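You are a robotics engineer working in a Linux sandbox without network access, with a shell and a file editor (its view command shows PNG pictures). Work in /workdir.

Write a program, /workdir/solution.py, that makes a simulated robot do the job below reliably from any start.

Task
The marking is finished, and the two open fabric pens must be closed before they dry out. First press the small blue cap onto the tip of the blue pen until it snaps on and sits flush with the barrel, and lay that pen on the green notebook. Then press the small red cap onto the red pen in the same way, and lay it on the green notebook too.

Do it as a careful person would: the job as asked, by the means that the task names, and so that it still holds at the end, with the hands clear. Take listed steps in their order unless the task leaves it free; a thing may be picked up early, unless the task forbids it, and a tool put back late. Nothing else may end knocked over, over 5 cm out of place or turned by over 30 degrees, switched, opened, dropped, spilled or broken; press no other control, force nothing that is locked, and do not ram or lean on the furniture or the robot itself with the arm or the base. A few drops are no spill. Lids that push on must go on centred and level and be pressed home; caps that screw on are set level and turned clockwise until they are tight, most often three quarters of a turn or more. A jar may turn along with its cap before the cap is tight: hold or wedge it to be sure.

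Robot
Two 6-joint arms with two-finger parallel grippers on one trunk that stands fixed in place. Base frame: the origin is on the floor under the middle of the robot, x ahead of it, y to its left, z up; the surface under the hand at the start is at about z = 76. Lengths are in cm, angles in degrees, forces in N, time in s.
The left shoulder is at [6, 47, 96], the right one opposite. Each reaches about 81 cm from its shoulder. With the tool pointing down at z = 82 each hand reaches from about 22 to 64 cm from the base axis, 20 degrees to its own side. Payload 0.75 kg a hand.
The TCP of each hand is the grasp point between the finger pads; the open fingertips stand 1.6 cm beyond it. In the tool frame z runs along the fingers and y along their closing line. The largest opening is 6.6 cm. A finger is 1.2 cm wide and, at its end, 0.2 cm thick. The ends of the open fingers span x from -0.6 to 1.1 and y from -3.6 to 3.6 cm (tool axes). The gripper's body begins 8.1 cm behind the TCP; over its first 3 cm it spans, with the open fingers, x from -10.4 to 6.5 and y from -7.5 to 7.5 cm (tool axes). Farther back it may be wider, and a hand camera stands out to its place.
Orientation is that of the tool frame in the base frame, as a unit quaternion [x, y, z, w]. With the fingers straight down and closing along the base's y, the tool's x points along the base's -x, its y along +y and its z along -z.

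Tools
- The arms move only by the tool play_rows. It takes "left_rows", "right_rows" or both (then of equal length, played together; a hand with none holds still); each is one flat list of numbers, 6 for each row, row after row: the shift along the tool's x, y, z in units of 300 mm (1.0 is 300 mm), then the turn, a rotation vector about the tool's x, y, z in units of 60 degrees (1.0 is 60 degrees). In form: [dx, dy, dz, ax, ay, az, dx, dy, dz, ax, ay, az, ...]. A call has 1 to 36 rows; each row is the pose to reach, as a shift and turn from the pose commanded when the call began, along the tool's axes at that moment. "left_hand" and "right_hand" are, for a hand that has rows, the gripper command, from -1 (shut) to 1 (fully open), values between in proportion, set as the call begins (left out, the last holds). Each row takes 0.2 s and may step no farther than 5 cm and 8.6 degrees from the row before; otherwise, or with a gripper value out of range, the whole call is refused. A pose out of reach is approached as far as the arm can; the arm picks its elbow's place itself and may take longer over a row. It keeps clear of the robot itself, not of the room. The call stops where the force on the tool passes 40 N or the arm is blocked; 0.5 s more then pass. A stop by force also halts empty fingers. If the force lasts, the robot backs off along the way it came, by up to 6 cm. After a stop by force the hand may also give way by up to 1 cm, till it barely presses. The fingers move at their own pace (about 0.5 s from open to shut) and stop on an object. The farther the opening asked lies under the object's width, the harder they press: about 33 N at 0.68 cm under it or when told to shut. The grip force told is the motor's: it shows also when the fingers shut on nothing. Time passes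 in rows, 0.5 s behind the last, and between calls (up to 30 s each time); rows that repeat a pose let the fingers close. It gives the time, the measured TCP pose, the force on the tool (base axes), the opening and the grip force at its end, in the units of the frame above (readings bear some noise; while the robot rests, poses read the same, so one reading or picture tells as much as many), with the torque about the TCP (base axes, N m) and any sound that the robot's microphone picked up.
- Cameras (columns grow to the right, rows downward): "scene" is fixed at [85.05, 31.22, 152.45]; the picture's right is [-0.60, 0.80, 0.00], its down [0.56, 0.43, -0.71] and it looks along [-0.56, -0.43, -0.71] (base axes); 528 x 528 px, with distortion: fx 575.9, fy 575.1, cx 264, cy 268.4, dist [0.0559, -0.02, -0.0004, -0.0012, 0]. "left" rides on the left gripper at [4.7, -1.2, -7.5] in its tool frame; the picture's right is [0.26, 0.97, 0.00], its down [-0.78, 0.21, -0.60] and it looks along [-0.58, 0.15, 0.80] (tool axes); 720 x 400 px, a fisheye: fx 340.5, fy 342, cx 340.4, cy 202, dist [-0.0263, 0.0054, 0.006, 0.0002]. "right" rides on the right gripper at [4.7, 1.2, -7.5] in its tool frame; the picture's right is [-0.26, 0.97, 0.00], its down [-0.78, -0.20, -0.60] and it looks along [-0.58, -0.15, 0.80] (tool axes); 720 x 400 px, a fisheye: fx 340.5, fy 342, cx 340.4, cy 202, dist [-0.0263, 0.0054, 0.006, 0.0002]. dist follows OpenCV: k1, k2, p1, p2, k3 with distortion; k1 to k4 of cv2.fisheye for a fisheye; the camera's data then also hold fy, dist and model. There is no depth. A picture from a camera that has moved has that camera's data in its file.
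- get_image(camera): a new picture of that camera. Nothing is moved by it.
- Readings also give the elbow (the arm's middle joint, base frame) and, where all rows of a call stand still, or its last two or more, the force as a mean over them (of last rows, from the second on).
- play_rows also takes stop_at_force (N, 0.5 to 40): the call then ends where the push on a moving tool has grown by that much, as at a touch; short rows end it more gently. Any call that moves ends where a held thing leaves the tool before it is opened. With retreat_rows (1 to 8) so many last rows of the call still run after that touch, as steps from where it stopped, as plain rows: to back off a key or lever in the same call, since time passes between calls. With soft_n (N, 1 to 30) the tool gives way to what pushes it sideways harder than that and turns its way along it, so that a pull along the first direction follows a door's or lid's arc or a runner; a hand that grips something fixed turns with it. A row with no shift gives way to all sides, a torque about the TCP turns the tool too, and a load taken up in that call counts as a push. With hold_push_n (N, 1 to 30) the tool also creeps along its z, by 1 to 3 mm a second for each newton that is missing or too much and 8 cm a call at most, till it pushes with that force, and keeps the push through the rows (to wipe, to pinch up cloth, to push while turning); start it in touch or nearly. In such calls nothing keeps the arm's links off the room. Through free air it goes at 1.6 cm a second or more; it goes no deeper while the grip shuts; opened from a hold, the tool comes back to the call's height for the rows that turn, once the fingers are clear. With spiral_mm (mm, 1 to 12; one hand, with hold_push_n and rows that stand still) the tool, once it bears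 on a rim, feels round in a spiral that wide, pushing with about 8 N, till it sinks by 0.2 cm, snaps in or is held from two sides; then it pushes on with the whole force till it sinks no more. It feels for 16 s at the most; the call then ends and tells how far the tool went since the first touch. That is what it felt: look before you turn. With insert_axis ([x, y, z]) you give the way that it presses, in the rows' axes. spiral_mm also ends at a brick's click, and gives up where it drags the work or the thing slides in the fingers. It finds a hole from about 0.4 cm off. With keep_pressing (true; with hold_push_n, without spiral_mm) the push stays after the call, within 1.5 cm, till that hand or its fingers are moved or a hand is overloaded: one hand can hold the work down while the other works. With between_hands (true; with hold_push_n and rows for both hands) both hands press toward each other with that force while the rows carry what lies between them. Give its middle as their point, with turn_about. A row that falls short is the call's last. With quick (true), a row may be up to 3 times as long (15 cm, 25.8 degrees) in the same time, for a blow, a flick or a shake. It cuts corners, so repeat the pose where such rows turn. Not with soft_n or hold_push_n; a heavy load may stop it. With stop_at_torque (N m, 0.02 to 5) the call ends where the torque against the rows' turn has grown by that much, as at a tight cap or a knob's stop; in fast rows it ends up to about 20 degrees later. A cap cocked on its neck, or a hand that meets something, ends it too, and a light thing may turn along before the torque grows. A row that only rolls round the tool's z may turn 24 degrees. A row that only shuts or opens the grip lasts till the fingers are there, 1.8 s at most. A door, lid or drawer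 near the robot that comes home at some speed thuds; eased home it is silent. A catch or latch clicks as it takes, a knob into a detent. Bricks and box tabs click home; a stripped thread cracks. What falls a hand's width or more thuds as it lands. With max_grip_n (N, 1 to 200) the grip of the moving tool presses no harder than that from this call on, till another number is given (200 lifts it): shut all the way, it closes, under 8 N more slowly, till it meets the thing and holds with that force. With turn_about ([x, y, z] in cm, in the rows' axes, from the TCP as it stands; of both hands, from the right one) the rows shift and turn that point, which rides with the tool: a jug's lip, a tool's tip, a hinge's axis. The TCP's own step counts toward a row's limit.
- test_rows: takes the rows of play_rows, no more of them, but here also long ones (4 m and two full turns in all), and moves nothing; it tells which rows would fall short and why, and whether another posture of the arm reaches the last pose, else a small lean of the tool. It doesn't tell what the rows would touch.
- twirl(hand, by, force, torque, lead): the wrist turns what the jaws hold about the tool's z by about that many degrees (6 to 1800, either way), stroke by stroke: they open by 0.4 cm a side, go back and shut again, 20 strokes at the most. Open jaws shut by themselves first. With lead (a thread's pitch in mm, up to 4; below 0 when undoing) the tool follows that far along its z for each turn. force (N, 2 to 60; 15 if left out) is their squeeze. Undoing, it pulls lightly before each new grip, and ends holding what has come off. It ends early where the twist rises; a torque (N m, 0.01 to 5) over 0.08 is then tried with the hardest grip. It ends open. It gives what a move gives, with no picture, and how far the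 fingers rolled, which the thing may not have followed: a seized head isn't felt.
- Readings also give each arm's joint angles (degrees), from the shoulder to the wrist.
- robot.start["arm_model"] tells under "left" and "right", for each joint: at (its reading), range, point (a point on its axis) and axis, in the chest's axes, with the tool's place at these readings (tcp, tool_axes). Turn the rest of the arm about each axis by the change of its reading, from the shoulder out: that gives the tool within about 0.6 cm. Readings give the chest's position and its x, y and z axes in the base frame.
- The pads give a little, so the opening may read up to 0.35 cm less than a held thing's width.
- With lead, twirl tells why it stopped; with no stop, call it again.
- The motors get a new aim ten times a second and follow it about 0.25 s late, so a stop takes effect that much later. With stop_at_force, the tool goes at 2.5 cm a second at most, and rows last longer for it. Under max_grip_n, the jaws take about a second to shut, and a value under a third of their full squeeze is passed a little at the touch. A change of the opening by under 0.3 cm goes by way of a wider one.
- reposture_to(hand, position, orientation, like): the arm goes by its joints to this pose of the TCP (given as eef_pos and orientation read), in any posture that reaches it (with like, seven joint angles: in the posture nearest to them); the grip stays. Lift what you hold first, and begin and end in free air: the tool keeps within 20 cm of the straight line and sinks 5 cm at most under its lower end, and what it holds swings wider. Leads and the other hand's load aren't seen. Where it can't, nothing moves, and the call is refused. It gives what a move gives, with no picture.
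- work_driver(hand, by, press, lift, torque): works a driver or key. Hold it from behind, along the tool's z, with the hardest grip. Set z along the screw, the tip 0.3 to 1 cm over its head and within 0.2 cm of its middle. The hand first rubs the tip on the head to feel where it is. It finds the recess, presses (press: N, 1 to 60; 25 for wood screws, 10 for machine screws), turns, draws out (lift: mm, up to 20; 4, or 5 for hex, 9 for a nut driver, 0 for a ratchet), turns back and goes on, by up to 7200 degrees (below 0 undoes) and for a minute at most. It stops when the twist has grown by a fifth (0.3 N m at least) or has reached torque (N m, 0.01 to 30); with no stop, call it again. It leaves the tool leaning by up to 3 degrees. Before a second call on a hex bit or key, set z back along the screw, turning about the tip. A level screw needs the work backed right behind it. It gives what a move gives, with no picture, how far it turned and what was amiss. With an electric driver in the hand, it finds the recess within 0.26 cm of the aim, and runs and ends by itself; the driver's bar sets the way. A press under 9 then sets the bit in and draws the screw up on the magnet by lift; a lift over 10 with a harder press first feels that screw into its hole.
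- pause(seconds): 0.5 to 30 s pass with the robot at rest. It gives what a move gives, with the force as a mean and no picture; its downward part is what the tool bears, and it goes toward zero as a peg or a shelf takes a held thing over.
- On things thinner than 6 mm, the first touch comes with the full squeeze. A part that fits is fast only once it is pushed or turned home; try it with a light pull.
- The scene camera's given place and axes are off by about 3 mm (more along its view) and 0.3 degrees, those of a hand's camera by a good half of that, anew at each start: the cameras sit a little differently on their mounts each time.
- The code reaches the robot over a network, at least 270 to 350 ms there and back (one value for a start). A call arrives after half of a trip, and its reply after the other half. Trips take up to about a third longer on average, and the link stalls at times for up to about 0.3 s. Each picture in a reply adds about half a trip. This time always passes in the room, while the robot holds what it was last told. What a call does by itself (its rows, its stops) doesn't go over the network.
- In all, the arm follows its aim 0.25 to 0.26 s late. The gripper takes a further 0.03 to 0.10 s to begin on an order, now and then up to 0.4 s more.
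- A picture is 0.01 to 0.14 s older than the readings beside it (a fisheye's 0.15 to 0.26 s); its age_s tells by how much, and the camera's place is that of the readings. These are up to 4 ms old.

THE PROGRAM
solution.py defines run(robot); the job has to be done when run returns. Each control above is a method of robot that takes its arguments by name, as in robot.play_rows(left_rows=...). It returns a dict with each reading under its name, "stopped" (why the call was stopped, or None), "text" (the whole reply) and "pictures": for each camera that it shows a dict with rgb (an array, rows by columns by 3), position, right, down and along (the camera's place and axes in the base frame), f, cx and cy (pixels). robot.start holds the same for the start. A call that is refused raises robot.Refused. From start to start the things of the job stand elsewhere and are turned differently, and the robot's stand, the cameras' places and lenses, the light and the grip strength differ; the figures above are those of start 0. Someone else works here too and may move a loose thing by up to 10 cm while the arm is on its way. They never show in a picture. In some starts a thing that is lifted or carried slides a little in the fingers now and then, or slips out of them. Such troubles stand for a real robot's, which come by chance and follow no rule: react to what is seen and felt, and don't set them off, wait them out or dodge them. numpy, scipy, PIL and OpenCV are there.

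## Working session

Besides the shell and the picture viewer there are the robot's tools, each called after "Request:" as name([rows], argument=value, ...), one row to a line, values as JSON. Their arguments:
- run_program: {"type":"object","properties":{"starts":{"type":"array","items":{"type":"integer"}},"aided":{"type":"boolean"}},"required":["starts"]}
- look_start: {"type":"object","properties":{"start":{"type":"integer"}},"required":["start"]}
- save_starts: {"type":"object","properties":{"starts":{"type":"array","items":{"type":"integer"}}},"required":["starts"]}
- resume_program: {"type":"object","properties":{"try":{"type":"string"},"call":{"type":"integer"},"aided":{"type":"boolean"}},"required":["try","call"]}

Start 0 reads:
t: 0.0
left_eef_pos: [32.51, 14.05, 106.4]
left_orientation: [0.001, 1.0, 0.005, -0.004]
left_force: [-0.4, -0.9, 0.6]
left_moment: [0.1, 0.04, 0.04]
left_grip_width: 6.59
left_finger_force: 0.0
left_joint angles: [51.2, 13.2, 0.0, 72.0, 0.0, 95.6, 51.1]
left_elbow: [13.9, 37.21, 123.9]
right_eef_pos: [39.61, -21.59, 98.29]
right_orientation: [-0.001, 1.0, -0.004, -0.004]
right_force: [0.5, -0.3, 0.6]
right_moment: [0.03, 0.02, -0.03]
right_grip_width: 6.59
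right_finger_force: 0.1
right_joint angles: [37.1, 13.7, 0.0, 86.8, 0.0, 80.2, 36.9]
right_elbow: [16.3, -39.21, 123.71]
chest position: [-0.01, -0.01, 96.0]
chest axes: [[1.0, -0.0002, 0.0], [0.0002, 1.0, 0.0], [0.0, 0.0, 1.0]]
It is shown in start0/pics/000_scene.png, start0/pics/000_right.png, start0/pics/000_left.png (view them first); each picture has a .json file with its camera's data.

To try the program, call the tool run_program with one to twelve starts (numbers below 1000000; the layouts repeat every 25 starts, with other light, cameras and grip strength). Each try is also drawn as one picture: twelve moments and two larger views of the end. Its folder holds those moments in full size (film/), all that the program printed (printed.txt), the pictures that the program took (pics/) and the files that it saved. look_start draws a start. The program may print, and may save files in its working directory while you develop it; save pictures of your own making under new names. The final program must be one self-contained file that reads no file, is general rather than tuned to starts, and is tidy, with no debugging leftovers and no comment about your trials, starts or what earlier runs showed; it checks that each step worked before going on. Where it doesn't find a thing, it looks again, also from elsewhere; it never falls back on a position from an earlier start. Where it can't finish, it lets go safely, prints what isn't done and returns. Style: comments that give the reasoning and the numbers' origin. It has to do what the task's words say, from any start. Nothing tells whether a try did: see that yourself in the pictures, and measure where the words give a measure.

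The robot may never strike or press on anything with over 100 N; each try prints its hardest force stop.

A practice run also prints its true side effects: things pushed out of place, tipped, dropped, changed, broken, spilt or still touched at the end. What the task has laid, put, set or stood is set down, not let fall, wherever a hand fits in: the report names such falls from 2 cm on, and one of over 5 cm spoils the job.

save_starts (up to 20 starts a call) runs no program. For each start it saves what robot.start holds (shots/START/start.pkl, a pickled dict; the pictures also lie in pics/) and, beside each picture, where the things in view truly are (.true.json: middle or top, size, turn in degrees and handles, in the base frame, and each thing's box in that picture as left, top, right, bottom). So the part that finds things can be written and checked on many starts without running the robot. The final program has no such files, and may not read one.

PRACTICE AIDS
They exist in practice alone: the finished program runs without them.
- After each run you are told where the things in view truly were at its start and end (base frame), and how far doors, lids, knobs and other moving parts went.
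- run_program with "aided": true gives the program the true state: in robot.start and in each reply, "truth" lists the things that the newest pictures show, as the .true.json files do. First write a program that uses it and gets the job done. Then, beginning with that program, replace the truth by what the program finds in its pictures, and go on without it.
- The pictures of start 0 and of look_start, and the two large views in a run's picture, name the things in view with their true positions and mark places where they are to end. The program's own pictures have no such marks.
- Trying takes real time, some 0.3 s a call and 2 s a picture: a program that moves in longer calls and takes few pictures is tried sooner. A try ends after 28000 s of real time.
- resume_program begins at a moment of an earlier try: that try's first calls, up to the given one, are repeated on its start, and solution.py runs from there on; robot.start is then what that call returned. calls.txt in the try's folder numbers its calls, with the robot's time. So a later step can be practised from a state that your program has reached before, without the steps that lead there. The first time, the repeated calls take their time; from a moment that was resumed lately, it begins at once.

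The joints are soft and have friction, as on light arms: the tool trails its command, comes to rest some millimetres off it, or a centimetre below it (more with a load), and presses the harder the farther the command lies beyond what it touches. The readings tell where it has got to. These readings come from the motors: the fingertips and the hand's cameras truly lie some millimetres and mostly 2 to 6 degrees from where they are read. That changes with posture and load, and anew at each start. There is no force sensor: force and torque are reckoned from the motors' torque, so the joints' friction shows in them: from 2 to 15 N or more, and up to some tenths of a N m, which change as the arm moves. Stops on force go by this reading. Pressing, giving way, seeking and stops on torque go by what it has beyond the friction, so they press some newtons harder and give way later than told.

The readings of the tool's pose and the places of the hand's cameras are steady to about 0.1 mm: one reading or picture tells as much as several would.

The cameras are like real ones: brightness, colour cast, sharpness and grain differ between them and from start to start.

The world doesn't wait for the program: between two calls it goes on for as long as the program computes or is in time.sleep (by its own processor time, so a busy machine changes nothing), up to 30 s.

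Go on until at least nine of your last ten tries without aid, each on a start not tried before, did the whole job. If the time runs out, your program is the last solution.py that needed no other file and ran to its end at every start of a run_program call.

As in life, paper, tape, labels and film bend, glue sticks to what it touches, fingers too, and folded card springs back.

```bash
cd /workdir; ls -laR . | head -50; for f in start0/pics/*.json; do echo $f; cat $f; echo; done; nproc; free -g; python3 -V
```

```text
.:
total 16
drwxr-xr-x  4 agent agent 4096 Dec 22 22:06 .
drwxr-xr-x 22 root  root  4096 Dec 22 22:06 ..
drwxr-xr-x  2 agent agent 4096 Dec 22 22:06 pics
drwxr-xr-x  3 agent agent 4096 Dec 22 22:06 start0

./pics:
total 8
drwxr-xr-x 2 agent agent 4096 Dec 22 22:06 .
drwxr-xr-x 4 agent agent 4096 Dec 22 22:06 ..

./start0:
total 12
drwxr-xr-x 3 agent agent 4096 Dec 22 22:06 .
drwxr-xr-x 4 agent agent 4096 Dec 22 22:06 ..
drwxr-xr-x 2 agent agent 4096 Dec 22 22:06 pics

./start0/pics:
total 1164
drwxr-xr-x 2 agent agent   4096 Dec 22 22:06 .
drwxr-xr-x 3 agent agent   4096 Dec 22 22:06 ..
-rw-r--r-- 1 agent agent    268 Jan  1  1970 000_left.json
-rw-r--r-- 1 agent agent 353571 Jan  1  1970 000_left.png
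-rw-r--r-- 1 agent agent    274 Jan  1  1970 000_right.json
-rw-r--r-- 1 agent agent 404128 Jan  1  1970 000_right.png
-rw-r--r-- 1 agent agent    273 Jan  1  1970 000_scene.json
-rw-r--r-- 1 agent agent 409581 Jan  1  1970 000_scene.png
start0/pics/000_left.json
{"position": [27.85, 12.67, 113.92], "right": [-0.2543, 0.9671, 0.0114], "down": [0.7797, 0.198, 0.5941], "along": [0.5722, 0.16, -0.8044], "f": 340.5, "cx": 340.4, "cy": 202.0, "fy": 342.0, "dist": [-0.0263, 0.0054, 0.006, 0.0002], "model": "fisheye", "age_s": 0.192}
start0/pics/000_right.json
{"position": [35.02, -20.25, 105.92], "right": [0.2541, 0.9672, -0.0088], "down": [0.7806, -0.1997, 0.5923], "along": [0.5711, -0.1573, -0.8056], "f": 340.5, "cx": 340.4, "cy": 202.0, "fy": 342.0, "dist": [-0.0263, 0.0054, 0.006, 0.0002], "model": "fisheye", "age_s": 0.203}
start0/pics/000_scene.json
{"position": [85.05, 31.22, 152.45], "right": [-0.6029, 0.7978, 0.0], "down": [0.564, 0.4262, -0.7073], "along": [-0.5643, -0.4264, -0.7069], "f": 575.9, "cx": 264.0, "cy": 268.4, "fy": 575.1, "dist": [0.0559, -0.02, -0.0004, -0.0012, 0], "model": "radial", "age_s": 0.113}
2
               total        used        free      shared  buff/cache   available
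Mem:               3           0           3           0           0           3
Swap:              0           0           0
Python 3.13.15
```

View /workdir/start0/pics/000_scene.png

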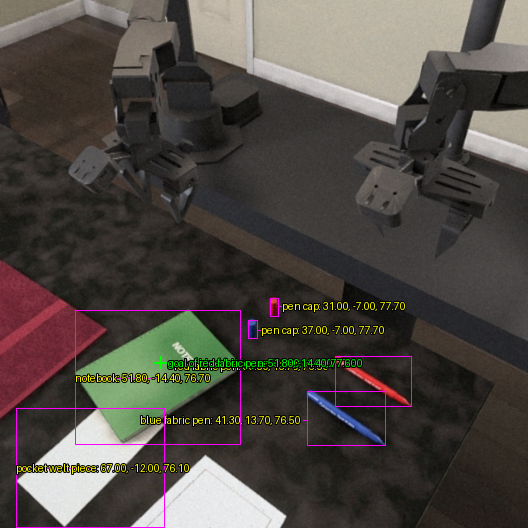

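View /workdir/start0/pics/000_right.png

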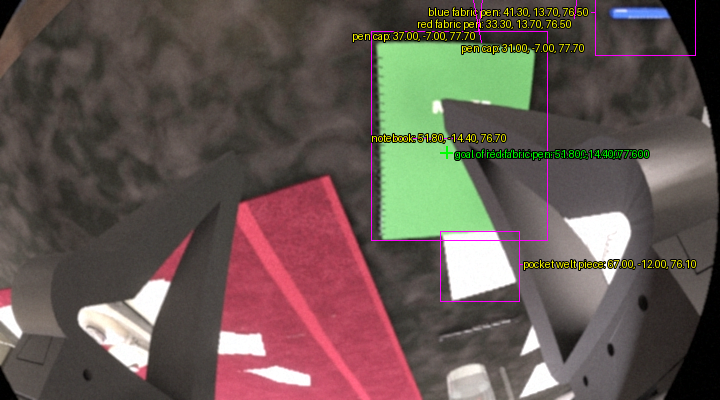

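View /workdir/start0/pics/000_left.png

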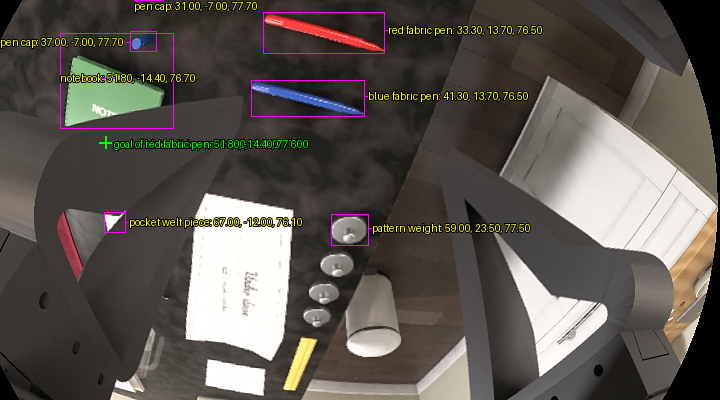

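Request:
save_starts(starts=[0,1,2,3,4,5,6,7,8,9,10,11,12,13,14,15,16,17,18,19])

```text
shots/0: start.pkl, pics/000_scene.true.json, pics/000_right.true.json, pics/000_left.true.json
shots/1: start.pkl, pics/000_scene.true.json, pics/000_right.true.json, pics/000_left.true.json
shots/2: start.pkl, pics/000_scene.true.json, pics/000_right.true.json, pics/000_left.true.json
shots/3: start.pkl, pics/000_scene.true.json, pics/000_right.true.json, pics/000_left.true.json
shots/4: start.pkl, pics/000_scene.true.json, pics/000_right.true.json, pics/000_left.true.json
shots/5: start.pkl, pics/000_scene.true.json, pics/000_right.true.json, pics/000_left.true.json
shots/6: start.pkl, pics/000_scene.true.json, pics/000_right.true.json, pics/000_left.true.json
shots/7: start.pkl, pics/000_scene.true.json, pics/000_right.true.json, pics/000_left.true.json
shots/8: start.pkl, pics/000_scene.true.json, pics/000_right.true.json, pics/000_left.true.json
shots/9: start.pkl, pics/000_scene.true.json, pics/000_right.true.json, pics/000_left.true.json
shots/10: start.pkl, pics/000_scene.true.json, pics/000_right.true.json, pics/000_left.true.json
shots/11: start.pkl, pics/000_scene.true.json, pics/000_right.true.json, pics/000_left.true.json
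shots/12: start.pkl, pics/000_scene.true.json, pics/000_right.true.json, pics/000_left.true.json
shots/13: start.pkl, pics/000_scene.true.json, pics/000_right.true.json, pics/000_left.true.json
shots/14: start.pkl, pics/000_scene.true.json, pics/000_right.true.json, pics/000_left.true.json
shots/15: start.pkl, pics/000_scene.true.json, pics/000_right.true.json, pics/000_left.true.json
shots/16: start.pkl, pics/000_scene.true.json, pics/000_right.true.json, pics/000_left.true.json
shots/17: start.pkl, pics/000_scene.true.json, pics/000_right.true.json, pics/000_left.true.json
shots/18: start.pkl, pics/000_scene.true.json, pics/000_right.true.json, pics/000_left.true.json
shots/19: start.pkl, pics/000_scene.true.json, pics/000_right.true.json, pics/000_left.true.json
```

```bash
cd /workdir; ls -R shots/0; cat shots/0/pics/000_scene.true.json; echo; python3 -c "
import pickle,numpy as np
d=pickle.load(open('shots/0/start.pkl','rb'))
for k,v in d.items():
    if k=='pictures':
        for c,p in v.items(): print(c,{a:(b if a!='rgb' else b.shape) for a,b in p.items()})
    else: print(k,':',v)
"; pip list 2>/dev/null
```

```text
shots/0:
pics
start.pkl

shots/0/pics:
000_left.json
000_left.png
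000_left.true.json
000_right.json
000_right.png
000_right.true.json
000_scene.json
000_scene.png
000_scene.true.json
{"time_s": 0.0, "things": [{"name": "blue fabric pen", "centre": [41.3, 13.7, 76.5], "size": [1.1, 1.0, 13.5], "yaw": -3.0, "tilt": 90, "foot_top_z": [75.8, 77.2], "box": [307, 391, 385, 445]}, {"name": "notebook", "centre": [51.8, -14.4, 76.7], "size": [15.5, 21.0, 1.3], "yaw": 76.0, "tilt": 0, "foot_top_z": [76.0, 77.4], "box": [75, 310, 240, 444]}, {"name": "red fabric pen", "centre": [33.3, 13.7, 76.5], "size": [1.1, 1.0, 13.5], "yaw": -3.0, "tilt": 90, "foot_top_z": [75.8, 77.2], "box": [335, 356, 411, 406]}, {"name": "pen cap", "centre": [37.0, -7.0, 77.7], "size": [1.3, 1.3, 3.4], "yaw": -90.0, "tilt": 0, "foot_top_z": [76.0, 79.4], "box": [248, 320, 257, 338]}, {"name": "pen cap", "centre": [31.0, -7.0, 77.7], "size": [1.3, 1.3, 3.4], "yaw": -90.0, "tilt": 0, "foot_top_z": [76.0, 79.4], "box": [270, 298, 278, 316]}, {"name": "pocket welt piece", "centre": [67.0, -12.0, 76.1], "corners": [[75.9, -17.1, 76.1], [76.0, -7.1, 76.0], [58.0, -7.0, 76.0], [58.0, -16.9, 76.0]], "top_z": 76.3, "own_corners": [[58.0, -7.0, 76.0], [58.0, -16.9, 76.0], [75.9, -17.1, 76.1], [76.0, -7.1, 76.0]], "lies_open": 1.0, "box": [16, 408, 164, 527]}, {"name": "pattern weight", "centre": [59.0, 23.5, 77.5], "size": [5.2, 5.2, 3.0], "yaw": -90.0, "tilt": 0, "foot_top_z": [76.0, 79.0]}]}
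stopped : None
text : t: 0.0
left_eef_pos: [32.51, 14.05, 106.4]
left_orientation: [0.001, 1.0, 0.005, -0.004]
left_force: [-0.4, -0.9, 0.6]
left_moment: [0.1, 0.04, 0.04]
left_grip_width: 6.59
left_finger_force: 0.0
left_joint angles: [51.2, 13.2, 0.0, 72.0, 0.0, 95.6, 51.1]
left_elbow: [13.9, 37.21, 123.9]
right_eef_pos: [39.61, -21.59, 98.29]
right_orientation: [-0.001, 1.0, -0.004, -0.004]
right_force: [0.5, -0.3, 0.6]
right_moment: [0.03, 0.02, -0.03]
right_grip_width: 6.59
right_finger_force: 0.1
right_joint angles: [37.1, 13.7, 0.0, 86.8, 0.0, 80.2, 36.9]
right_elbow: [16.3, -39.21, 123.71]
chest position: [-0.01, -0.01, 96.0]
chest axes: [[1.0, -0.0002, 0.0], [0.0002, 1.0, 0.0], [0.0, 0.0, 1.0]]
t : 0.0
left_eef_pos : [32.51, 14.05, 106.4]
left_orientation : [0.001, 1.0, 0.005, -0.004]
left_force : [-0.4, -0.9, 0.6]
left_moment : [0.1, 0.04, 0.04]
left_grip_width : 6.59
left_finger_force : 0.0
left_joint angles : [51.2, 13.2, 0.0, 72.0, 0.0, 95.6, 51.1]
left_elbow : [13.9, 37.21, 123.9]
right_eef_pos : [39.61, -21.59, 98.29]
right_orientation : [-0.001, 1.0, -0.004, -0.004]
right_force : [0.5, -0.3, 0.6]
right_moment : [0.03, 0.02, -0.03]
right_grip_width : 6.59
right_finger_force : 0.1
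right_joint angles : [37.1, 13.7, 0.0, 86.8, 0.0, 80.2, 36.9]
right_elbow : [16.3, -39.21, 123.71]
chest position : [-0.01, -0.01, 96.0]
chest axes : [[1.0, -0.0002, 0.0], [0.0002, 1.0, 0.0], [0.0, 0.0, 1.0]]
scene {'position': array([ 85.05,  31.22, 152.45]), 'right': array([-0.6029,  0.7978,  0.    ]), 'down': array([ 0.564 ,  0.4262, -0.7073]), 'along': array([-0.5643, -0.4264, -0.7069]), 'f': 575.9, 'cx': 264.0, 'cy': 268.4, 'fy': 575.1, 'dist': array([ 0.0559, -0.02  , -0.0004, -0.0012,  0.    ]), 'model': 'radial', 'age_s': 0.113, 'rgb': (528, 528, 3)}
right {'position': array([ 35.02, -20.25, 105.92]), 'right': array([ 0.2541,  0.9672, -0.0088]), 'down': array([ 0.7806, -0.1997,  0.5923]), 'along': array([ 0.5711, -0.1573, -0.8056]), 'f': 340.5, 'cx': 340.4, 'cy': 202.0, 'fy': 342.0, 'dist': array([-0.0263,  0.0054,  0.006 ,  0.0002]), 'model': 'fisheye', 'age_s': 0.203, 'rgb': (400, 720, 3)}
left {'position': array([ 27.85,  12.67, 113.92]), 'right': array([-0.2543,  0.9671,  0.0114]), 'down': array([0.7797, 0.198 , 0.5941]), 'along': array([ 0.5722,  0.16  , -0.8044]), 'f': 340.5, 'cx': 340.4, 'cy': 202.0, 'fy': 342.0, 'dist': array([-0.0263,  0.0054,  0.006 ,  0.0002]), 'model': 'fisheye', 'age_s': 0.192, 'rgb': (400, 720, 3)}
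arm_model : {'left': {'at': [51.17, 13.18, 0.0, 71.97, 0.04, 95.59, 51.07], 'range': [[-175.0, 175.0], [-104.0, 70.0], [0.0, 0.0], [2.0, 178.0], [-175.0, 175.0], [-105.0, 126.0], [-175.0, 175.0]], 'point': [[6.0, 47.0, -4.8], [6.0, 47.0, 0.0], [6.0, 47.0, 0.0], [13.92, 37.15, 27.85], [26.42, 21.63, 29.54], [32.67, 13.86, 30.39], [32.58, 13.97, 19.91]], 'axis': [[0.0, 0.0, -1.0], [0.7791, 0.627, 0.0], [0.0, 0.0, 0.0], [0.7791, 0.627, 0.0], [-0.6247, 0.7763, -0.0845], [0.7791, 0.6269, -0.0007], [0.0087, -0.0096, 0.9999]], 'slides': [False, False, False, False, False, False, False], 'tcp': [32.5, 14.06, 10.41], 'tool_axes': [[-1.0, 0.0011, 0.0079], [0.0012, 1.0, 0.0096], [-0.0079, 0.0096, -0.9999]]}, 'right': {'at': [37.12, 13.7, 0.0, 86.78, -0.01, 80.24, 36.92], 'range': [[-175.0, 175.0], [-104.0, 70.0], [0.0, 0.0], [2.0, 178.0], [-175.0, 175.0], [-105.0, 126.0], [-175.0, 175.0]], 'point': [[6.0, -47.0, -4.81], [6.0, -47.0, 0.0], [6.0, -47.0, 0.0], [16.28, -39.22, 27.74], [31.96, -27.35, 24.1], [39.8, -21.42, 22.28], [39.7, -21.5, 11.8]], 'axis': [[0.0, 0.0, 1.0], [-0.6035, 0.7974, 0.0], [0.0, 0.0, 0.0], [-0.6035, 0.7974, 0.0], [0.7841, 0.5934, -0.182], [-0.6035, 0.7974, -0.0002], [-0.01, -0.0078, -0.9999]], 'slides': [False, False, False, False, False, False, False], 'tcp': [39.61, -21.58, 2.3], 'tool_axes': [[-1.0, -0.0026, 0.0092], [-0.0027, 1.0, -0.0078], [-0.0092, -0.0078, -0.9999]]}}
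```

```bash
cd /workdir; python3 -c "
import json,pickle
for s in range(20):
    d=pickle.load(open(f'shots/{s}/start.pkl','rb'))
    print('==',s,d['left_eef_pos'],d['right_eef_pos'],d['pictures']['scene']['position'],d.get('chest position'))
    seen={}
    for c in ['scene','left','right']:
        t=json.load(open(f'shots/{s}/pics/000_{c}.true.json'))
        if s==0 and c=='left': print(t)
        for o in (t if isinstance(t,list) else t['things']):
            o=dict(o); o.pop('box',None)
            seen[json.dumps(o)]=1
    for k in seen: print('  ',k)
" | head -150
```

```text
== 0 [32.51, 14.05, 106.4] [39.61, -21.59, 98.29] [ 85.05  31.22 152.45] [-0.01, -0.01, 96.0]
{'time_s': 0.0, 'things': [{'name': 'blue fabric pen', 'centre': [41.3, 13.7, 76.5], 'size': [1.1, 1.0, 13.5], 'yaw': -3.0, 'tilt': 90, 'foot_top_z': [75.8, 77.2], 'box': [251, 80, 364, 116]}, {'name': 'notebook', 'centre': [51.8, -14.4, 76.7], 'size': [15.5, 21.0, 1.3], 'yaw': 76.0, 'tilt': 0, 'foot_top_z': [76.0, 77.4], 'box': [60, 33, 173, 128]}, {'name': 'red fabric pen', 'centre': [33.3, 13.7, 76.5], 'size': [1.1, 1.0, 13.5], 'yaw': -3.0, 'tilt': 90, 'foot_top_z': [75.8, 77.2], 'box': [263, 12, 384, 53]}, {'name': 'pen cap', 'centre': [37.0, -7.0, 77.7], 'size': [1.3, 1.3, 3.4], 'yaw': -90.0, 'tilt': 0, 'foot_top_z': [76.0, 79.4], 'box': [130, 31, 156, 51]}, {'name': 'pen cap', 'centre': [31.0, -7.0, 77.7], 'size': [1.3, 1.3, 3.4], 'yaw': -90.0, 'tilt': 0, 'foot_top_z': [76.0, 79.4], 'box': [134, -20, 163, 0]}, {'name': 'pocket welt piece', 'centre': [67.0, -12.0, 76.1], 'corners': [[75.9, -17.1, 76.1], [76.0, -7.1, 76.0], [58.0, -7.0, 76.0], [58.0, -16.9, 76.0]], 'top_z': 76.3, 'own_corners': [[58.0, -7.0, 76.0], [58.0, -16.9, 76.0], [75.9, -17.1, 76.1], [76.0, -7.1, 76.0]], 'lies_open': 1.0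, 'box': [104, 212, 125, 232]}, {'name': 'pattern weight', 'centre': [59.0, 23.5, 77.5], 'size': [5.2, 5.2, 3.0], 'yaw': -90.0, 'tilt': 0, 'foot_top_z': [76.0, 79.0], 'box': [331, 214, 368, 245]}]}
   {"name": "blue fabric pen", "centre": [41.3, 13.7, 76.5], "size": [1.1, 1.0, 13.5], "yaw": -3.0, "tilt": 90, "foot_top_z": [75.8, 77.2]}
   {"name": "notebook", "centre": [51.8, -14.4, 76.7], "size": [15.5, 21.0, 1.3], "yaw": 76.0, "tilt": 0, "foot_top_z": [76.0, 77.4]}
   {"name": "red fabric pen", "centre": [33.3, 13.7, 76.5], "size": [1.1, 1.0, 13.5], "yaw": -3.0, "tilt": 90, "foot_top_z": [75.8, 77.2]}
   {"name": "pen cap", "centre": [37.0, -7.0, 77.7], "size": [1.3, 1.3, 3.4], "yaw": -90.0, "tilt": 0, "foot_top_z": [76.0, 79.4]}
   {"name": "pen cap", "centre": [31.0, -7.0, 77.7], "size": [1.3, 1.3, 3.4], "yaw": -90.0, "tilt": 0, "foot_top_z": [76.0, 79.4]}
   {"name": "pocket welt piece", "centre": [67.0, -12.0, 76.1], "corners": [[75.9, -17.1, 76.1], [76.0, -7.1, 76.0], [58.0, -7.0, 76.0], [58.0, -16.9, 76.0]], "top_z": 76.3, "own_corners": [[58.0, -7.0, 76.0], [58.0, -16.9, 76.0], [75.9, -17.1, 76.1], [76.0, -7.1, 76.0]], "lies_open": 1.0}
   {"name": "pattern weight", "centre": [59.0, 23.5, 77.5], "size": [5.2, 5.2, 3.0], "yaw": -90.0, "tilt": 0, "foot_top_z": [76.0, 79.0]}
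== 1 [41.07, 21.67, 99.62] [34.8, -6.13, 99.48] [ 99.98  -0.23 136.72] [0.0, 0.01, 96.0]
   {"name": "blue fabric pen", "centre": [41.3, 18.7, 76.5], "size": [1.1, 1.0, 13.5], "yaw": -3.0, "tilt": 90, "foot_top_z": [75.8, 77.2]}
   {"name": "notebook", "centre": [48.3, -4.6, 76.6], "size": [15.5, 21.0, 1.3], "yaw": 173.0, "tilt": 0, "foot_top_z": [76.0, 77.3]}
   {"name": "red fabric pen", "centre": [33.3, 18.7, 76.5], "size": [1.1, 1.0, 13.5], "yaw": -3.0, "tilt": 90, "foot_top_z": [75.8, 77.2]}
   {"name": "pen cap", "centre": [37.0, -2.0, 77.7], "size": [1.3, 1.3, 3.4], "yaw": -90.0, "tilt": 0, "foot_top_z": [76.0, 79.4]}
   {"name": "pen cap", "centre": [31.0, -2.0, 77.7], "size": [1.3, 1.3, 3.4], "yaw": -90.0, "tilt": 0, "foot_top_z": [76.0, 79.4]}
   {"name": "pattern weight", "centre": [59.0, 28.5, 77.5], "size": [5.2, 5.2, 3.0], "yaw": -90.0, "tilt": 0, "foot_top_z": [76.0, 79.0]}
   {"name": "pattern weight", "centre": [66.5, 28.7, 77.5], "size": [5.2, 5.2, 3.0], "yaw": -70.0, "tilt": 0, "foot_top_z": [76.0, 79.0]}
   {"name": "pocket welt piece", "centre": [67.0, -7.0, 76.1], "corners": [[76.0, -12.0, 76.1], [76.0, -2.0, 76.0], [58.0, -2.0, 76.0], [58.0, -12.0, 76.0]], "top_z": 76.2, "own_corners": [[58.0, -2.0, 76.0], [58.0, -12.0, 76.0], [76.0, -12.0, 76.1], [76.0, -2.0, 76.0]], "lies_open": 1.0}
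   {"name": "pattern weight", "centre": [74.0, 28.3, 77.5], "size": [5.2, 5.2, 3.0], "yaw": -50.0, "tilt": 0, "foot_top_z": [76.0, 79.0]}
== 2 [31.6, 16.04, 107.36] [32.58, -13.95, 100.01] [-17.52  49.35 135.05] [0.0, -0.01, 96.01]
   {"name": "blue fabric pen", "centre": [41.3, 13.7, 76.5], "size": [1.1, 1.0, 13.5], "yaw": -3.0, "tilt": 90, "foot_top_z": [75.8, 77.2]}
   {"name": "notebook", "centre": [52.5, -16.3, 76.7], "size": [15.5, 21.0, 1.3], "yaw": 87.0, "tilt": 0, "foot_top_z": [76.0, 77.4]}
   {"name": "red fabric pen", "centre": [33.3, 13.7, 76.5], "size": [1.1, 1.0, 13.5], "yaw": -3.0, "tilt": 90, "foot_top_z": [75.8, 77.2]}
   {"name": "pen cap", "centre": [31.0, -7.0, 77.7], "size": [1.3, 1.3, 3.4], "yaw": -90.0, "tilt": 0, "foot_top_z": [76.0, 79.4]}
   {"name": "pen cap", "centre": [37.0, -7.0, 77.7], "size": [1.3, 1.3, 3.4], "yaw": -90.0, "tilt": 0, "foot_top_z": [76.0, 79.4]}
   {"name": "pattern weight", "centre": [59.0, 23.5, 77.5], "size": [5.2, 5.2, 3.0], "yaw": -90.0, "tilt": 0, "foot_top_z": [76.0, 79.0]}
   {"name": "pocket welt piece", "centre": [67.0, -12.0, 76.1], "corners": [[76.0, -17.0, 76.1], [76.0, -7.0, 76.0], [58.0, -7.0, 76.0], [58.0, -17.0, 76.0]], "top_z": 76.2, "own_corners": [[58.0, -7.0, 76.0], [58.0, -17.0, 76.0], [76.0, -17.0, 76.1], [76.0, -7.0, 76.0]], "lies_open": 1.0}
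== 3 [27.66, 8.82, 105.74] [38.76, -23.82, 102.48] [ 95.09  36.02 136.75] [0.01, -0.02, 95.99]
   {"name": "blue fabric pen", "centre": [41.3, 8.7, 76.5], "size": [1.1, 1.0, 13.5], "yaw": -3.0, "tilt": 90, "foot_top_z": [75.8, 77.2]}
   {"name": "notebook", "centre": [53.4, -20.6, 76.7], "size": [15.5, 21.0, 1.3], "yaw": -74.0, "tilt": 0, "foot_top_z": [76.0, 77.4]}
   {"name": "red fabric pen", "centre": [33.3, 8.7, 76.5], "size": [1.1, 1.0, 13.5], "yaw": -3.0, "tilt": 90, "foot_top_z": [75.8, 77.2]}
   {"name": "pen cap", "centre": [37.0, -12.0, 77.7], "size": [1.3, 1.3, 3.4], "yaw": -90.0, "tilt": 0, "foot_top_z": [76.0, 79.4]}
   {"name": "pen cap", "centre": [31.0, -12.0, 77.7], "size": [1.3, 1.3, 3.4], "yaw": -90.0, "tilt": 0, "foot_top_z": [76.0, 79.4]}
   {"name": "pocket welt piece", "centre": [67.0, -17.0, 76.1], "corners": [[76.0, -22.0, 76.1], [76.0, -12.0, 76.0], [58.0, -12.0, 76.0], [58.0, -22.0, 76.0]], "top_z": 76.2, "own_corners": [[58.0, -12.0, 76.0], [58.0, -22.0, 76.0], [76.0, -22.0, 76.1], [76.0, -12.0, 76.0]], "lies_open": 1.0}
   {"name": "pattern weight", "centre": [59.0, 18.5, 77.5], "size": [5.2, 5.2, 3.0], "yaw": -90.0, "tilt": 0, "foot_top_z": [76.0, 79.0]}
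== 4 [37.35, 18.91, 99.97] [39.77, -20.5, 101.11] [-17.46  50.55 132.98] [0.0, 0.02, 96.0]
   {"name": "blue fabric pen", "centre": [41.3, 13.7, 76.5], "size": [1.1, 1.0, 13.5], "yaw": -3.0, "tilt": 90, "foot_top_z": [75.8, 77.2]}
   {"name": "notebook", "centre": [47.4, -10.8, 76.6], "size": [15.5, 21.0, 1.3], "yaw": -180.0, "tilt": 0, "foot_top_z": [76.0, 77.3]}
   {"name": "red fabric pen", "centre": [33.3, 13.7, 76.5], "size": [1.1, 1.0, 13.5], "yaw": -3.0, "tilt": 90, "foot_top_z": [75.8, 77.2]}
   {"name": "pen cap", "centre": [37.0, -7.0, 77.7], "size": [1.3, 1.3, 3.4], "yaw": -90.0, "tilt": 0, "foot_top_z": [76.0, 79.4]}
   {"name": "pen cap", "centre": [31.0, -7.0, 77.7], "size": [1.3, 1.3, 3.4], "yaw": -90.0, "tilt": 0, "foot_top_z": [76.0, 79.4]}
   {"name": "pattern weight", "centre": [59.0, 23.5, 77.5], "size": [5.2, 5.2, 3.0], "yaw": -90.0, "tilt": 0, "foot_top_z": [76.0, 79.0]}
   {"name": "pattern weight", "centre": [66.5, 23.7, 77.5], "size": [5.2, 5.2, 3.0], "yaw": -70.0, "tilt": 0, "foot_top_z": [76.0, 79.0]}
   {"name": "pocket welt piece", "centre": [67.0, -12.0, 76.1], "corners": [[76.0, -17.0, 76.1], [76.0, -7.0, 76.0], [58.0, -7.0, 76.0], [58.0, -17.0, 76.0]], "top_z": 76.2, "own_corners": [[58.0, -7.0, 76.0], [58.0, -17.0, 76.0], [76.0, -17.0, 76.1], [76.0, -7.0, 76.0]], "lies_open": 1.0}
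   {"name": "pattern weight", "centre": [74.0, 23.3, 77.5], "size": [5.2, 5.2, 3.0], "yaw": -50.0, "tilt": 0, "foot_top_z": [76.0, 79.0]}
== 5 [28.73, -3.1, 94.27] [30.71, -32.44, 102.53] [126.43  -5.76 138.55] [-0.01, 0.01, 96.0]
   {"name": "blue fabric pen", "centre": [74.2, -40.7, 76.5], "size": [1.1, 1.0, 13.5], "yaw": -48.0, "tilt": 90, "foot_top_z": [75.8, 77.2]}
   {"name": "notebook", "centre": [63.6, -68.2, 76.7], "size": [15.5, 21.0, 1.3], "yaw": -128.0, "tilt": 0, "foot_top_z": [76.0, 77.4]}
   {"name": "red fabric pen", "centre": [68.6, -35.0, 76.5], "size": [1.1, 1.0, 13.5], "yaw": -48.0, "tilt": 90, "foot_top_z": [75.8, 77.2]}
   {"name": "pen cap", "centre": [52.3, -48.1, 77.7], "size": [1.3, 1.3, 3.4], "yaw": -135.0, "tilt": 0, "foot_top_z": [76.0, 79.4]}
   {"name": "pen cap", "centre": [56.6, -52.3, 77.7], "size": [1.3, 1.3, 3.4], "yaw": -135.0, "tilt": 0, "foot_top_z": [76.0, 79.4]}
== 6 [34.3, 8.68, 99.41] [37.0, -19.61, 101.08] [ 83.18  28.31 154.03] [0.0, -0.0, 95.98]
   {"name": "blue fabric pen", "centre": [41.3, 8.7, 76.5], "size": [1.1, 1.0, 13.5], "yaw": -3.0, "tilt": 90, "foot_top_z": [75.8, 77.2]}
   {"name": "notebook", "centre": [53.5, -19.6, 76.7], "size": [15.5, 21.0, 1.3], "yaw": -101.0, "tilt": 0, "foot_top_z": [76.0, 77.4]}
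   {"name": "red fabric pen", "centre": [33.3, 8.7, 76.5], "size": [1.1, 1.0, 13.5], "yaw": -3.0, "tilt": 90, "foot_top_z": [75.8, 77.2]}
   {"name": "pen cap", "centre": [37.0, -12.0, 77.7], "size": [1.3, 1.3, 3.4], "yaw": -90.0, "tilt": 0, "foot_top_z": [76.0, 79.4]}
   {"name": "pen cap", "centre": [31.0, -12.0, 77.7], "size": [1.3, 1.3, 3.4], "yaw": -90.0, "tilt": 0, "foot_top_z": [76.0, 79.4]}
   {"name": "pattern weight", "centre": [59.0, 18.5, 77.5], "size": [5.2, 5.2, 3.0], "yaw": -90.0, "tilt": 0, "foot_top_z": [76.0, 79.0]}
   {"name": "pocket welt piece", "centre": [67.0, -17.0, 76.1], "corners": [[76.0, -22.0, 76.1], [76.0, -12.0, 76.0], [58.0, -12.0, 76.0], [58.0, -22.0, 76.0]], "top_z": 76.2, "own_corners": [[58.0, -12.0, 76.0], [58.0, -22.0, 76.0], [76.0, -22.0, 76.1], [76.0, -12.0, 76.0]], "lies_open": 1.0}
   {"name": "pattern weight", "centre": [66.5, 18.7, 77.5], "size": [5.2, 5.2, 3.0], "yaw": -70.0, "tilt": 0, "foot_top_z": [76.0, 79.0]}
== 7 [26.89, 11.01, 107.06] [33.53, -11.35, 99.08] [ 75.57  55.86 132.1 ] [-0.0, -0.01, 96.0]
   {"name": "blue fabric pen", "centre": [41.3, 13.7, 76.5], "size": [1.1, 1.0, 13.5], "yaw": -3.0, "tilt": 90, "foot_top_z": [75.8, 77.2]}
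   {"name": "notebook", "centre": [49.0, -4.9, 76.6], "size": [15.5, 21.0, 1.3], "yaw": 180.0, "tilt": 0, "foot_top_z": [76.0, 77.3]}
   {"name": "red fabric pen", "centre": [33.3, 13.7, 76.5], "size": [1.1, 1.0, 13.5], "yaw": -3.0, "tilt": 90, "foot_top_z": [75.8, 77.2]}
   {"name": "pen cap", "centre": [31.0, -7.0, 77.7], "size": [1.3, 1.3, 3.4], "yaw": -90.0, "tilt": 0, "foot_top_z": [76.0, 79.4]}
   {"name": "pen cap", "centre": [37.0, -7.0, 77.7], "size": [1.3, 1.3, 3.4], "yaw": -90.0, "tilt": 0, "foot_top_z": [76.0, 79.4]}
   {"name": "pocket welt piece", "centre": [67.0, -12.0, 76.1], "corners": [[76.0, -17.0, 76.1], [76.0, -7.0, 76.0], [58.0, -7.0, 76.0], [58.0, -17.0, 76.0]], "top_z": 76.2, "own_corners": [[58.0, -7.0, 76.0], [58.0, -17.0, 76.0], [76.0, -17.0, 76.1], [76.0, -7.0, 76.0]], "lies_open": 1.0}
== 8 [33.3, 12.08, 99.94] [33.16, -12.41, 99.3] [-37.52  62.97 161.55] [-0.0, 0.0, 96.0]
   {"name": "blue fabric pen", "centre": [41.3, 13.7, 76.5], "size": [1.1, 1.0, 13.5], "yaw": -3.0, "tilt": 90, "foot_top_z": [75.8, 77.2]}
   {"name": "notebook", "centre": [50.0, -15.3, 76.7], "size": [15.5, 21.0, 1.3], "yaw": -92.0, "tilt": 0, "foot_top_z": [76.0, 77.4]}
   {"name": "red fabric pen", "centre": [33.3, 13.7, 76.5], "size": [1.1, 1.0, 13.5], "yaw": -3.0, "tilt": 90, "foot_top_z": [75.8, 77.2]}
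   {"name": "pen cap", "centre": [31.0, -7.0, 77.7], "size": [1.3, 1.3, 3.4], "yaw": -90.0, "tilt": 0, "foot_top_z": [76.0, 79.4]}
   {"name": "pen cap", "centre": [37.0, -7.0, 77.7], "size": [1.3, 1.3, 3.4], "yaw": -90.0, "tilt": 0, "foot_top_z": [76.0, 79.4]}
   {"name": "pattern weight", "centre": [59.0, 23.5, 77.5], "size": [5.2, 5.2, 3.0], "yaw": -90.0, "tilt": 0, "foot_top_z": [76.0, 79.0]}
   {"name": "pocket welt piece", "centre": [67.0, -12.0, 76.1], "corners": [[76.0, -17.0, 76.1], [76.0, -7.0, 76.0], [58.0, -7.0, 76.0], [58.0, -17.0, 76.0]], "top_z": 76.2, "own_corners": [[58.0, -7.0, 76.0], [58.0, -17.0, 76.0], [76.0, -17.0, 76.1], [76.0, -7.0, 76.0]], "lies_open": 1.0}
   {"name": "pattern weight", "centre": [66.5, 23.7, 77.5], "size": [5.2, 5.2, 3.0], "yaw": -70.0, "tilt": 0, "foot_top_z": [76.0, 79.0]}
== 9 [33.11, 12.58, 103.62] [33.15, -12.41, 101.71] [-16.44  50.08 134.96] [-0.01, 0.01, 96.01]
   {"name": "blue fabric pen", "centre": [41.3, 13.7, 76.5], "size": [1.1, 1.0, 13.5], "yaw": -3.0, "tilt": 90, "foot_top_z": [75.8, 77.2]}
   {"name": "notebook", "centre": [48.0, -17.6, 76.7], "size": [15.5, 21.0, 1.3], "yaw": -95.0, "tilt": 0, "foot_top_z": [76.0, 77.4]}
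   {"name": "red fabric pen", "centre": [33.3, 13.7, 76.5], "size": [1.1, 1.0, 13.5], "yaw": -3.0, "tilt": 90, "foot_top_z": [75.8, 77.2]}
   {"name": "pen cap", "centre": [31.0, -7.0, 77.7], "size": [1.3, 1.3, 3.4], "yaw": -90.0, "tilt": 0, "foot_top_z": [76.0, 79.4]}
   {"name": "pen cap", "centre": [37.0, -7.0, 77.7], "size": [1.3, 1.3, 3.4], "yaw": -90.0, "tilt": 0, "foot_top_z": [76.0, 79.4]}
   {"name": "pattern weight", "centre": [59.0, 23.5, 77.5], "size": [5.2, 5.2, 3.0], "yaw": -90.0, "tilt": 0, "foot_top_z": [76.0, 79.0]}
   {"name": "pocket welt piece", "centre": [67.0, -12.0, 76.1], "corners": [[76.0, -17.0, 76.1], [76.0, -7.0, 76.0], [58.0, -7.0, 76.0], [58.0, -17.0, 76.0]], "top_z": 76.2, "own_corners": [[58.0, -7.0, 76.0], [58.0, -17.0, 76.0], [76.0, -17.0, 76.1], [76.0, -7.0, 76.0]], "lies_open": 1.0}
   {"name": "pattern weight", "centre": [66.5, 23.7, 77.5], "size": [5.2, 5.2, 3.0], "yaw": -70.0, "tilt": 0, "foot_top_z": [76.0, 79.0]}
== 10 [39.02, 15.2, 97.37] [41.98, -28.92, 100.76] [102.92 -45.88 185.57] [0.01, 0.01, 96.01]
   {"name": "blue fabric pen", "centre": [46.3, 8.7, 76.5], "size": [1.1, 1.0, 13.5], "yaw": -3.0, "tilt": 90, "foot_top_z": [75.8, 77.2]}
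   {"name": "notebook", "centre": [55.6, -20.6, 76.7], "size": [15.5, 21.0, 1.3], "yaw": 98.0, "tilt": 0, "foot_top_z": [76.0, 77.4]}
   {"name": "red fabric pen", "centre": [38.3, 8.7, 76.5], "size": [1.1, 1.0, 13.5], "yaw": -3.0, "tilt": 90, "foot_top_z": [75.8, 77.2]}
   {"name": "pen cap", "centre": [42.0, -12.0, 77.7], "size": [1.3, 1.3, 3.4], "yaw": -90.0, "tilt": 0, "foot_top_z": [76.0, 79.4]}
   {"name": "pen cap", "centre": [36.0, -12.0, 77.7], "size": [1.3, 1.3, 3.4], "yaw": -90.0, "tilt": 0, "foot_top_z": [76.0, 79.4]}
   {"name": "pattern weight", "centre": [64.0, 18.5, 77.5], "size": [5.2, 5.2, 3.0], "yaw": -90.0, "tilt": 0, "foot_top_z": [76.0, 79.0]}
   {"name": "pattern weight", "centre": [71.5, 18.7, 77.5], "size": [5.2, 5.2, 3.0], "yaw": -70.0, "tilt": 0, "foot_top_z": [76.0, 79.0]}
   {"name": "pocket welt piece", "centre": [72.0, -17.0, 76.1], "corners": [[81.0, -22.0, 76.1], [81.0, -12.0, 76.0], [63.0, -12.0, 76.0], [63.0, -22.0, 76.0]], "top_z": 76.2, "own_corners": [[63.0, -12.0, 76.0], [63.0, -22.0, 76.0], [81.0, -22.0, 76.1], [81.0, -12.0, 76.0]], "lies_open": 1.0}
== 11 [32.28, 14.5, 99.86] [26.3, -12.25, 107.47] [ 85.32 -51.89 136.59] [-0.01, 0.01, 96.0]
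   {"name": "blue fabric pen", "centre": [46.3, 18.7, 76.5], "size": [1.1, 1.0, 13.5], "yaw": -3.0, "tilt": 90, "foot_top_z": [75.8, 77.2]}
   {"name": "notebook", "centre": [43.8, -18.8, 76.6], "size": [15.5, 21.0, 1.3], "yaw": 21.0, "tilt": 0, "foot_top_z": [76.0, 77.3]}
   {"name": "red fabric pen", "centre": [38.3, 18.7, 76.5], "size": [1.1, 1.0, 13.5], "yaw": -3.0, "tilt": 90, "foot_top_z": [75.8, 77.2]}
   {"name": "pen cap", "centre": [36.0, -2.0, 77.7], "size": [1.3, 1.3, 3.4], "yaw": -90.0, "tilt": 0, "foot_top_z": [76.0, 79.4]}
   {"name": "pen cap", "centre": [42.0, -2.0, 77.7], "size": [1.3, 1.3, 3.4], "yaw": -90.0, "tilt": 0, "foot_top_z": [76.0, 79.4]}
   {"name": "pattern weight", "centre": [64.0, 28.5, 77.5], "size": [5.2, 5.2, 3.0], "yaw": -90.0, "tilt": 0, "foot_top_z": [76.0, 79.0]}
== 12 [33.86, 10.08, 97.43] [41.73, -28.07, 101.34] [ 91.59  34.95 131.69] [-0.01, 0.01, 95.99]
   {"name": "blue fabric pen", "centre": [41.3, 8.7, 76.5], "size": [1.1, 1.0, 13.5], "yaw": -3.0, "tilt": 90, "foot_top_z": [75.8, 77.2]}
   {"name": "notebook", "centre": [50.1, -18.0, 76.6], "size": [15.5, 21.0, 1.3], "yaw": 0.0, "tilt": 0, "foot_top_z": [76.0, 77.3]}
   {"name": "red fabric pen", "centre": [33.3, 8.7, 76.5], "size": [1.1, 1.0, 13.5], "yaw": -3.0, "tilt": 90, "foot_top_z": [75.8, 77.2]}
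   {"name": "pen cap", "centre": [37.0, -12.0, 77.7], "size": [1.3, 1.3, 3.4], "yaw": -90.0, "tilt": 0, "foot_top_z": [76.0, 79.4]}
   {"name": "pen cap", "centre": [31.0, -12.0, 77.7], "size": [1.3, 1.3, 3.4], "yaw": -90.0, "tilt": 0, "foot_top_z": [76.0, 79.4]}
   {"name": "pattern weight", "centre": [59.0, 18.5, 77.5], "size": [5.2, 5.2, 3.0], "yaw": -90.0, "tilt": 0, "foot_top_z": [76.0, 79.0]}
   {"name": "pocket welt piece", "centre": [67.0, -17.0, 76.1], "corners": [[76.0, -22.0, 76.1], [76.0, -12.0, 76.0], [58.0, -12.0, 76.0], [58.0, -22.0, 76.0]], "top_z": 76.2, "own_corners": [[58.0, -12.0, 76.0], [58.0, -22.0, 76.0], [76.0, -22.0, 76.1], [76.0, -12.0, 76.0]], "lies_open": 1.0}
   {"name": "pattern weight", "centre": [66.5, 18.7, 77.5], "size": [5.2, 5.2, 3.0], "yaw": -70.0, "tilt": 0, "foot_top_z": [76.0, 79.0]}
== 13 [35.11, 4.68, 100.02] [37.18, -27.7, 101.87] [125.21 -18.08 160.85] [-0.01, 0.02, 96.0]
   {"name": "blue fabric pen", "centre": [41.3, 3.7, 76.5], "size": [1.1, 1.0, 13.5], "yaw": -3.0, "tilt": 90, "foot_top_z": [75.8, 77.2]}
   {"name": "notebook", "centre": [48.5, -19.1, 76.6], "size": [15.5, 21.0, 1.3], "yaw": 4.0, "tilt": 0, "foot_top_z": [76.0, 77.3]}
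   {"name": "red fabric pen", "centre": [33.3, 3.7, 76.5], "size": [1.1, 1.0, 13.5], "yaw": -3.0, "tilt": 90, "foot_top_z": [75.8, 77.2]}
   {"name": "pen cap", "centre": [37.0, -17.0, 77.7], "size": [1.3, 1.3, 3.4], "yaw": -90.0, "tilt": 0, "foot_top_z": [76.0, 79.4]}
   {"name": "pen cap", "centre": [31.0, -17.0, 77.7], "size": [1.3, 1.3, 3.4], "yaw": -90.0, "tilt": 0, "foot_top_z": [76.0, 79.4]}
   {"name": "pattern weight", "centre": [59.0, 13.5, 77.5], "size": [5.2, 5.2, 3.0], "yaw": -90.0, "tilt": 0, "foot_top_z": [76.0, 79.0]}
   {"name": "pattern weight", "centre": [66.5, 13.7, 77.5], "size": [5.2, 5.2, 3.0], "yaw": -70.0, "tilt": 0, "foot_top_z": [76.0, 79.0]}
   {"name": "pocket welt piece", "centre": [67.0, -22.0, 76.1], "corners": [[76.0, -27.0, 76.1], [76.0, -17.0, 76.0], [58.0, -17.0, 76.0], [58.0, -27.0, 76.0]], "top_z": 76.2, "own_corners": [[58.0, -17.0, 76.0], [58.0, -27.0, 76.0], [76.0, -27.0, 76.1], [76.0, -17.0, 76.0]], "lies_open": 1.0}
== 14 [33.29, 12.22, 105.34] [27.26, -9.75, 106.5] [ 74.28  35.99 155.16] [0.01, -0.01, 96.0]
   {"name": "blue fabric pen", "centre": [41.3, 13.7, 76.5], "size": [1.1, 1.0, 13.5], "yaw": -3.0, "tilt": 90, "foot_top_z": [75.8, 77.2]}
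   {"name": "notebook", "centre": [50.1, -14.4, 76.7], "size": [15.5, 21.0, 1.3], "yaw": 94.0, "tilt": 0, "foot_top_z": [76.0, 77.4]}
   {"name": "red fabric pen", "centre": [33.3, 13.7, 76.5], "size": [1.1, 1.0, 13.5], "yaw": -3.0, "tilt": 90, "foot_top_z": [75.8, 77.2]}
   {"name": "pen cap", "centre": [31.0, -7.0, 77.7], "size": [1.3, 1.3, 3.4], "yaw": -90.0, "tilt": 0, "foot_top_z": [76.0, 79.4]}
   {"name": "pen cap", "centre": [37.0, -7.0, 77.7], "size": [1.3, 1.3, 3.4], "yaw": -90.0, "tilt": 0, "foot_top_z": [76.0, 79.4]}
   {"name": "pattern weight", "centre": [59.0, 23.5, 77.5], "size": [5.2, 5.2, 3.0], "yaw": -90.0, "tilt": 0, "foot_top_z": [76.0, 79.0]}
== 15 [34.67, 7.31, 101.79] [42.13, -26.04, 98.23] [110.26 -12.12 136.79] [-0.01, -0.01, 95.99]
   {"name": "blue fabric pen", "centre": [46.3, 8.7, 76.5], "size": [1.1, 1.0, 13.5], "yaw": -3.0, "tilt": 90, "foot_top_z": [75.8, 77.2]}
   {"name": "notebook", "centre": [55.3, -20.8, 76.7], "size": [15.5, 21.0, 1.3], "yaw": -83.0, "tilt": 0, "foot_top_z": [76.0, 77.4]}
   {"name": "red fabric pen", "centre": [38.3, 8.7, 76.5], "size": [1.1, 1.0, 13.5], "yaw": -3.0, "tilt": 90, "foot_top_z": [75.8, 77.2]}
   {"name": "pen cap", "centre": [42.0, -12.0, 77.7], "size": [1.3, 1.3, 3.4], "yaw": -90.0, "tilt": 0, "foot_top_z": [76.0, 79.4]}
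   {"name": "pen cap", "centre": [36.0, -12.0, 77.7], "size": [1.3, 1.3, 3.4], "yaw": -90.0, "tilt": 0, "foot_top_z": [76.0, 79.4]}
   {"name": "pocket welt piece", "centre": [72.0, -17.0, 76.1], "corners": [[81.0, -22.0, 76.1], [81.0, -12.0, 76.0], [63.0, -12.0, 76.0], [63.0, -22.0, 76.0]], "top_z": 76.2, "own_corners": [[63.0, -12.0, 76.0], [63.0, -22.0, 76.0], [81.0, -22.0, 76.1], [81.0, -12.0, 76.0]], "lies_open": 1.0}
   {"name": "pattern weight", "centre": [64.0, 18.5, 77.5], "size": [5.2, 5.2, 3.0], "yaw": -90.0, "tilt": 0, "foot_top_z": [76.0, 79.0]}
== 16 [32.52, 14.09, 102.37] [32.18, -14.68, 104.15] [108.04   1.06 135.27] [-0.0, 0.01, 95.99]
   {"name": "blue fabric pen", "centre": [41.3, 13.7, 76.5], "size": [1.1, 1.0, 13.5], "yaw": -3.0, "tilt": 90, "foot_top_z": [75.8, 77.2]}
   {"name": "notebook", "centre": [51.4, -15.4, 76.7], "size": [15.5, 21.0, 1.3], "yaw": -77.0, "tilt": 0, "foot_top_z": [76.0, 77.4]}
   {"name": "red fabric pen", "centre": [33.3, 13.7, 76.5], "size": [1.1, 1.0, 13.5], "yaw": -3.0, "tilt": 90, "foot_top_z": [75.8, 77.2]}
   {"name": "pen cap", "centre": [31.0, -7.0, 77.7], "size": [1.3, 1.3, 3.4], "yaw": -90.0, "tilt": 0, "foot_top_z": [76.0, 79.4]}
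   {"name": "pen cap", "centre": [37.0, -7.0, 77.7], "size": [1.3, 1.3, 3.4], "yaw": -90.0, "tilt": 0, "foot_top_z": [76.0, 79.4]}
   {"name": "pattern weight", "centre": [59.0, 23.5, 77.5], "size": [5.2, 5.2, 3.0], "yaw": -90.0, "tilt": 0, "foot_top_z": [76.0, 79.0]}
   {"name": "pattern weight", "centre": [66.5, 23.7, 77.5], "size": [5.2, 5.2, 3.0], "yaw": -70.0, "tilt": 0, "foot_top_z": [76.0, 79.0]}
   {"name": "pocket welt piece", "centre": [67.0, -12.0, 76.1], "corners": [[76.0, -17.0, 76.1], [76.0, -7.0, 76.0], [58.0, -7.0, 76.0], [58.0, -17.0, 76.0]], "top_z": 76.3, "own_corners": [[58.0, -7.0, 76.0], [58.0, -17.0, 76.0], [76.0, -17.0, 76.1], [76.0, -7.0, 76.0]], "lies_open": 1.0}
== 17 [42.19, 20.11, 96.89] [32.37, -14.28, 104.44] [ -5.22  40.38 153.53] [-0.01, -0.01, 96.0]
   {"name": "blue fabric pen", "centre": [41.3, 13.7, 76.5], "size": [1.1, 1.0, 13.5], "yaw": -3.0, "tilt": 90, "foot_top_z": [75.8, 77.2]}
   {"name": "notebook", "centre": [49.0, -18.2, 76.7], "size": [15.5, 21.0, 1.3], "yaw": -90.0, "tilt": 0, "foot_top_z": [76.0, 77.4]}
   {"name": "red fabric pen", "centre": [33.3, 13.7, 76.5], "size": [1.1, 1.0, 13.5], "yaw": -3.0, "tilt": 90, "foot_top_z": [75.8, 77.2]}
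   {"name": "pattern weight", "centre": [59.0, 23.5, 77.5], "size": [5.2, 5.2, 3.0], "yaw": -90.0, "tilt": 0, "foot_top_z": [76.0, 79.0]}
   {"name": "pen cap", "centre": [31.0, -7.0, 77.7], "size": [1.3, 1.3, 3.4], "yaw": -90.0, "tilt": 0, "foot_top_z": [76.0, 79.4]}
   {"name": "pen cap", "centre": [37.0, -7.0, 77.7], "size": [1.3, 1.3, 3.4], "yaw": -90.0, "tilt": 0, "foot_top_z": [76.0, 79.4]}Exception ignored on flushing sys.stdout:
BrokenPipeError: [Errno 32] Broken pipe
```

Request:
save_starts(starts=[20,21,22,23,24,25,26,27,28,29,30,31,32,33,34,35,36,37,38,39])

```text
shots/20: start.pkl, pics/000_scene.true.json, pics/000_right.true.json, pics/000_left.true.json
shots/21: start.pkl, pics/000_scene.true.json, pics/000_right.true.json, pics/000_left.true.json
shots/22: start.pkl, pics/000_scene.true.json, pics/000_right.true.json, pics/000_left.true.json
shots/23: start.pkl, pics/000_scene.true.json, pics/000_right.true.json, pics/000_left.true.json
shots/24: start.pkl, pics/000_scene.true.json, pics/000_right.true.json, pics/000_left.true.json
shots/25: start.pkl, pics/000_scene.true.json, pics/000_right.true.json, pics/000_left.true.json
shots/26: start.pkl, pics/000_scene.true.json, pics/000_right.true.json, pics/000_left.true.json
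shots/27: start.pkl, pics/000_scene.true.json, pics/000_right.true.json, pics/000_left.true.json
shots/28: start.pkl, pics/000_scene.true.json, pics/000_right.true.json, pics/000_left.true.json
shots/29: start.pkl, pics/000_scene.true.json, pics/000_right.true.json, pics/000_left.true.json
shots/30: start.pkl, pics/000_scene.true.json, pics/000_right.true.json, pics/000_left.true.json
shots/31: start.pkl, pics/000_scene.true.json, pics/000_right.true.json, pics/000_left.true.json
shots/32: start.pkl, pics/000_scene.true.json, pics/000_right.true.json, pics/000_left.true.json
shots/33: start.pkl, pics/000_scene.true.json, pics/000_right.true.json, pics/000_left.true.json
shots/34: start.pkl, pics/000_scene.true.json, pics/000_right.true.json, pics/000_left.true.json
shots/35: start.pkl, pics/000_scene.true.json, pics/000_right.true.json, pics/000_left.true.json
shots/36: start.pkl, pics/000_scene.true.json, pics/000_right.true.json, pics/000_left.true.json
shots/37: start.pkl, pics/000_scene.true.json, pics/000_right.true.json, pics/000_left.true.json
shots/38: start.pkl, pics/000_scene.true.json, pics/000_right.true.json, pics/000_left.true.json
shots/39: start.pkl, pics/000_scene.true.json, pics/000_right.true.json, pics/000_left.true.json
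```

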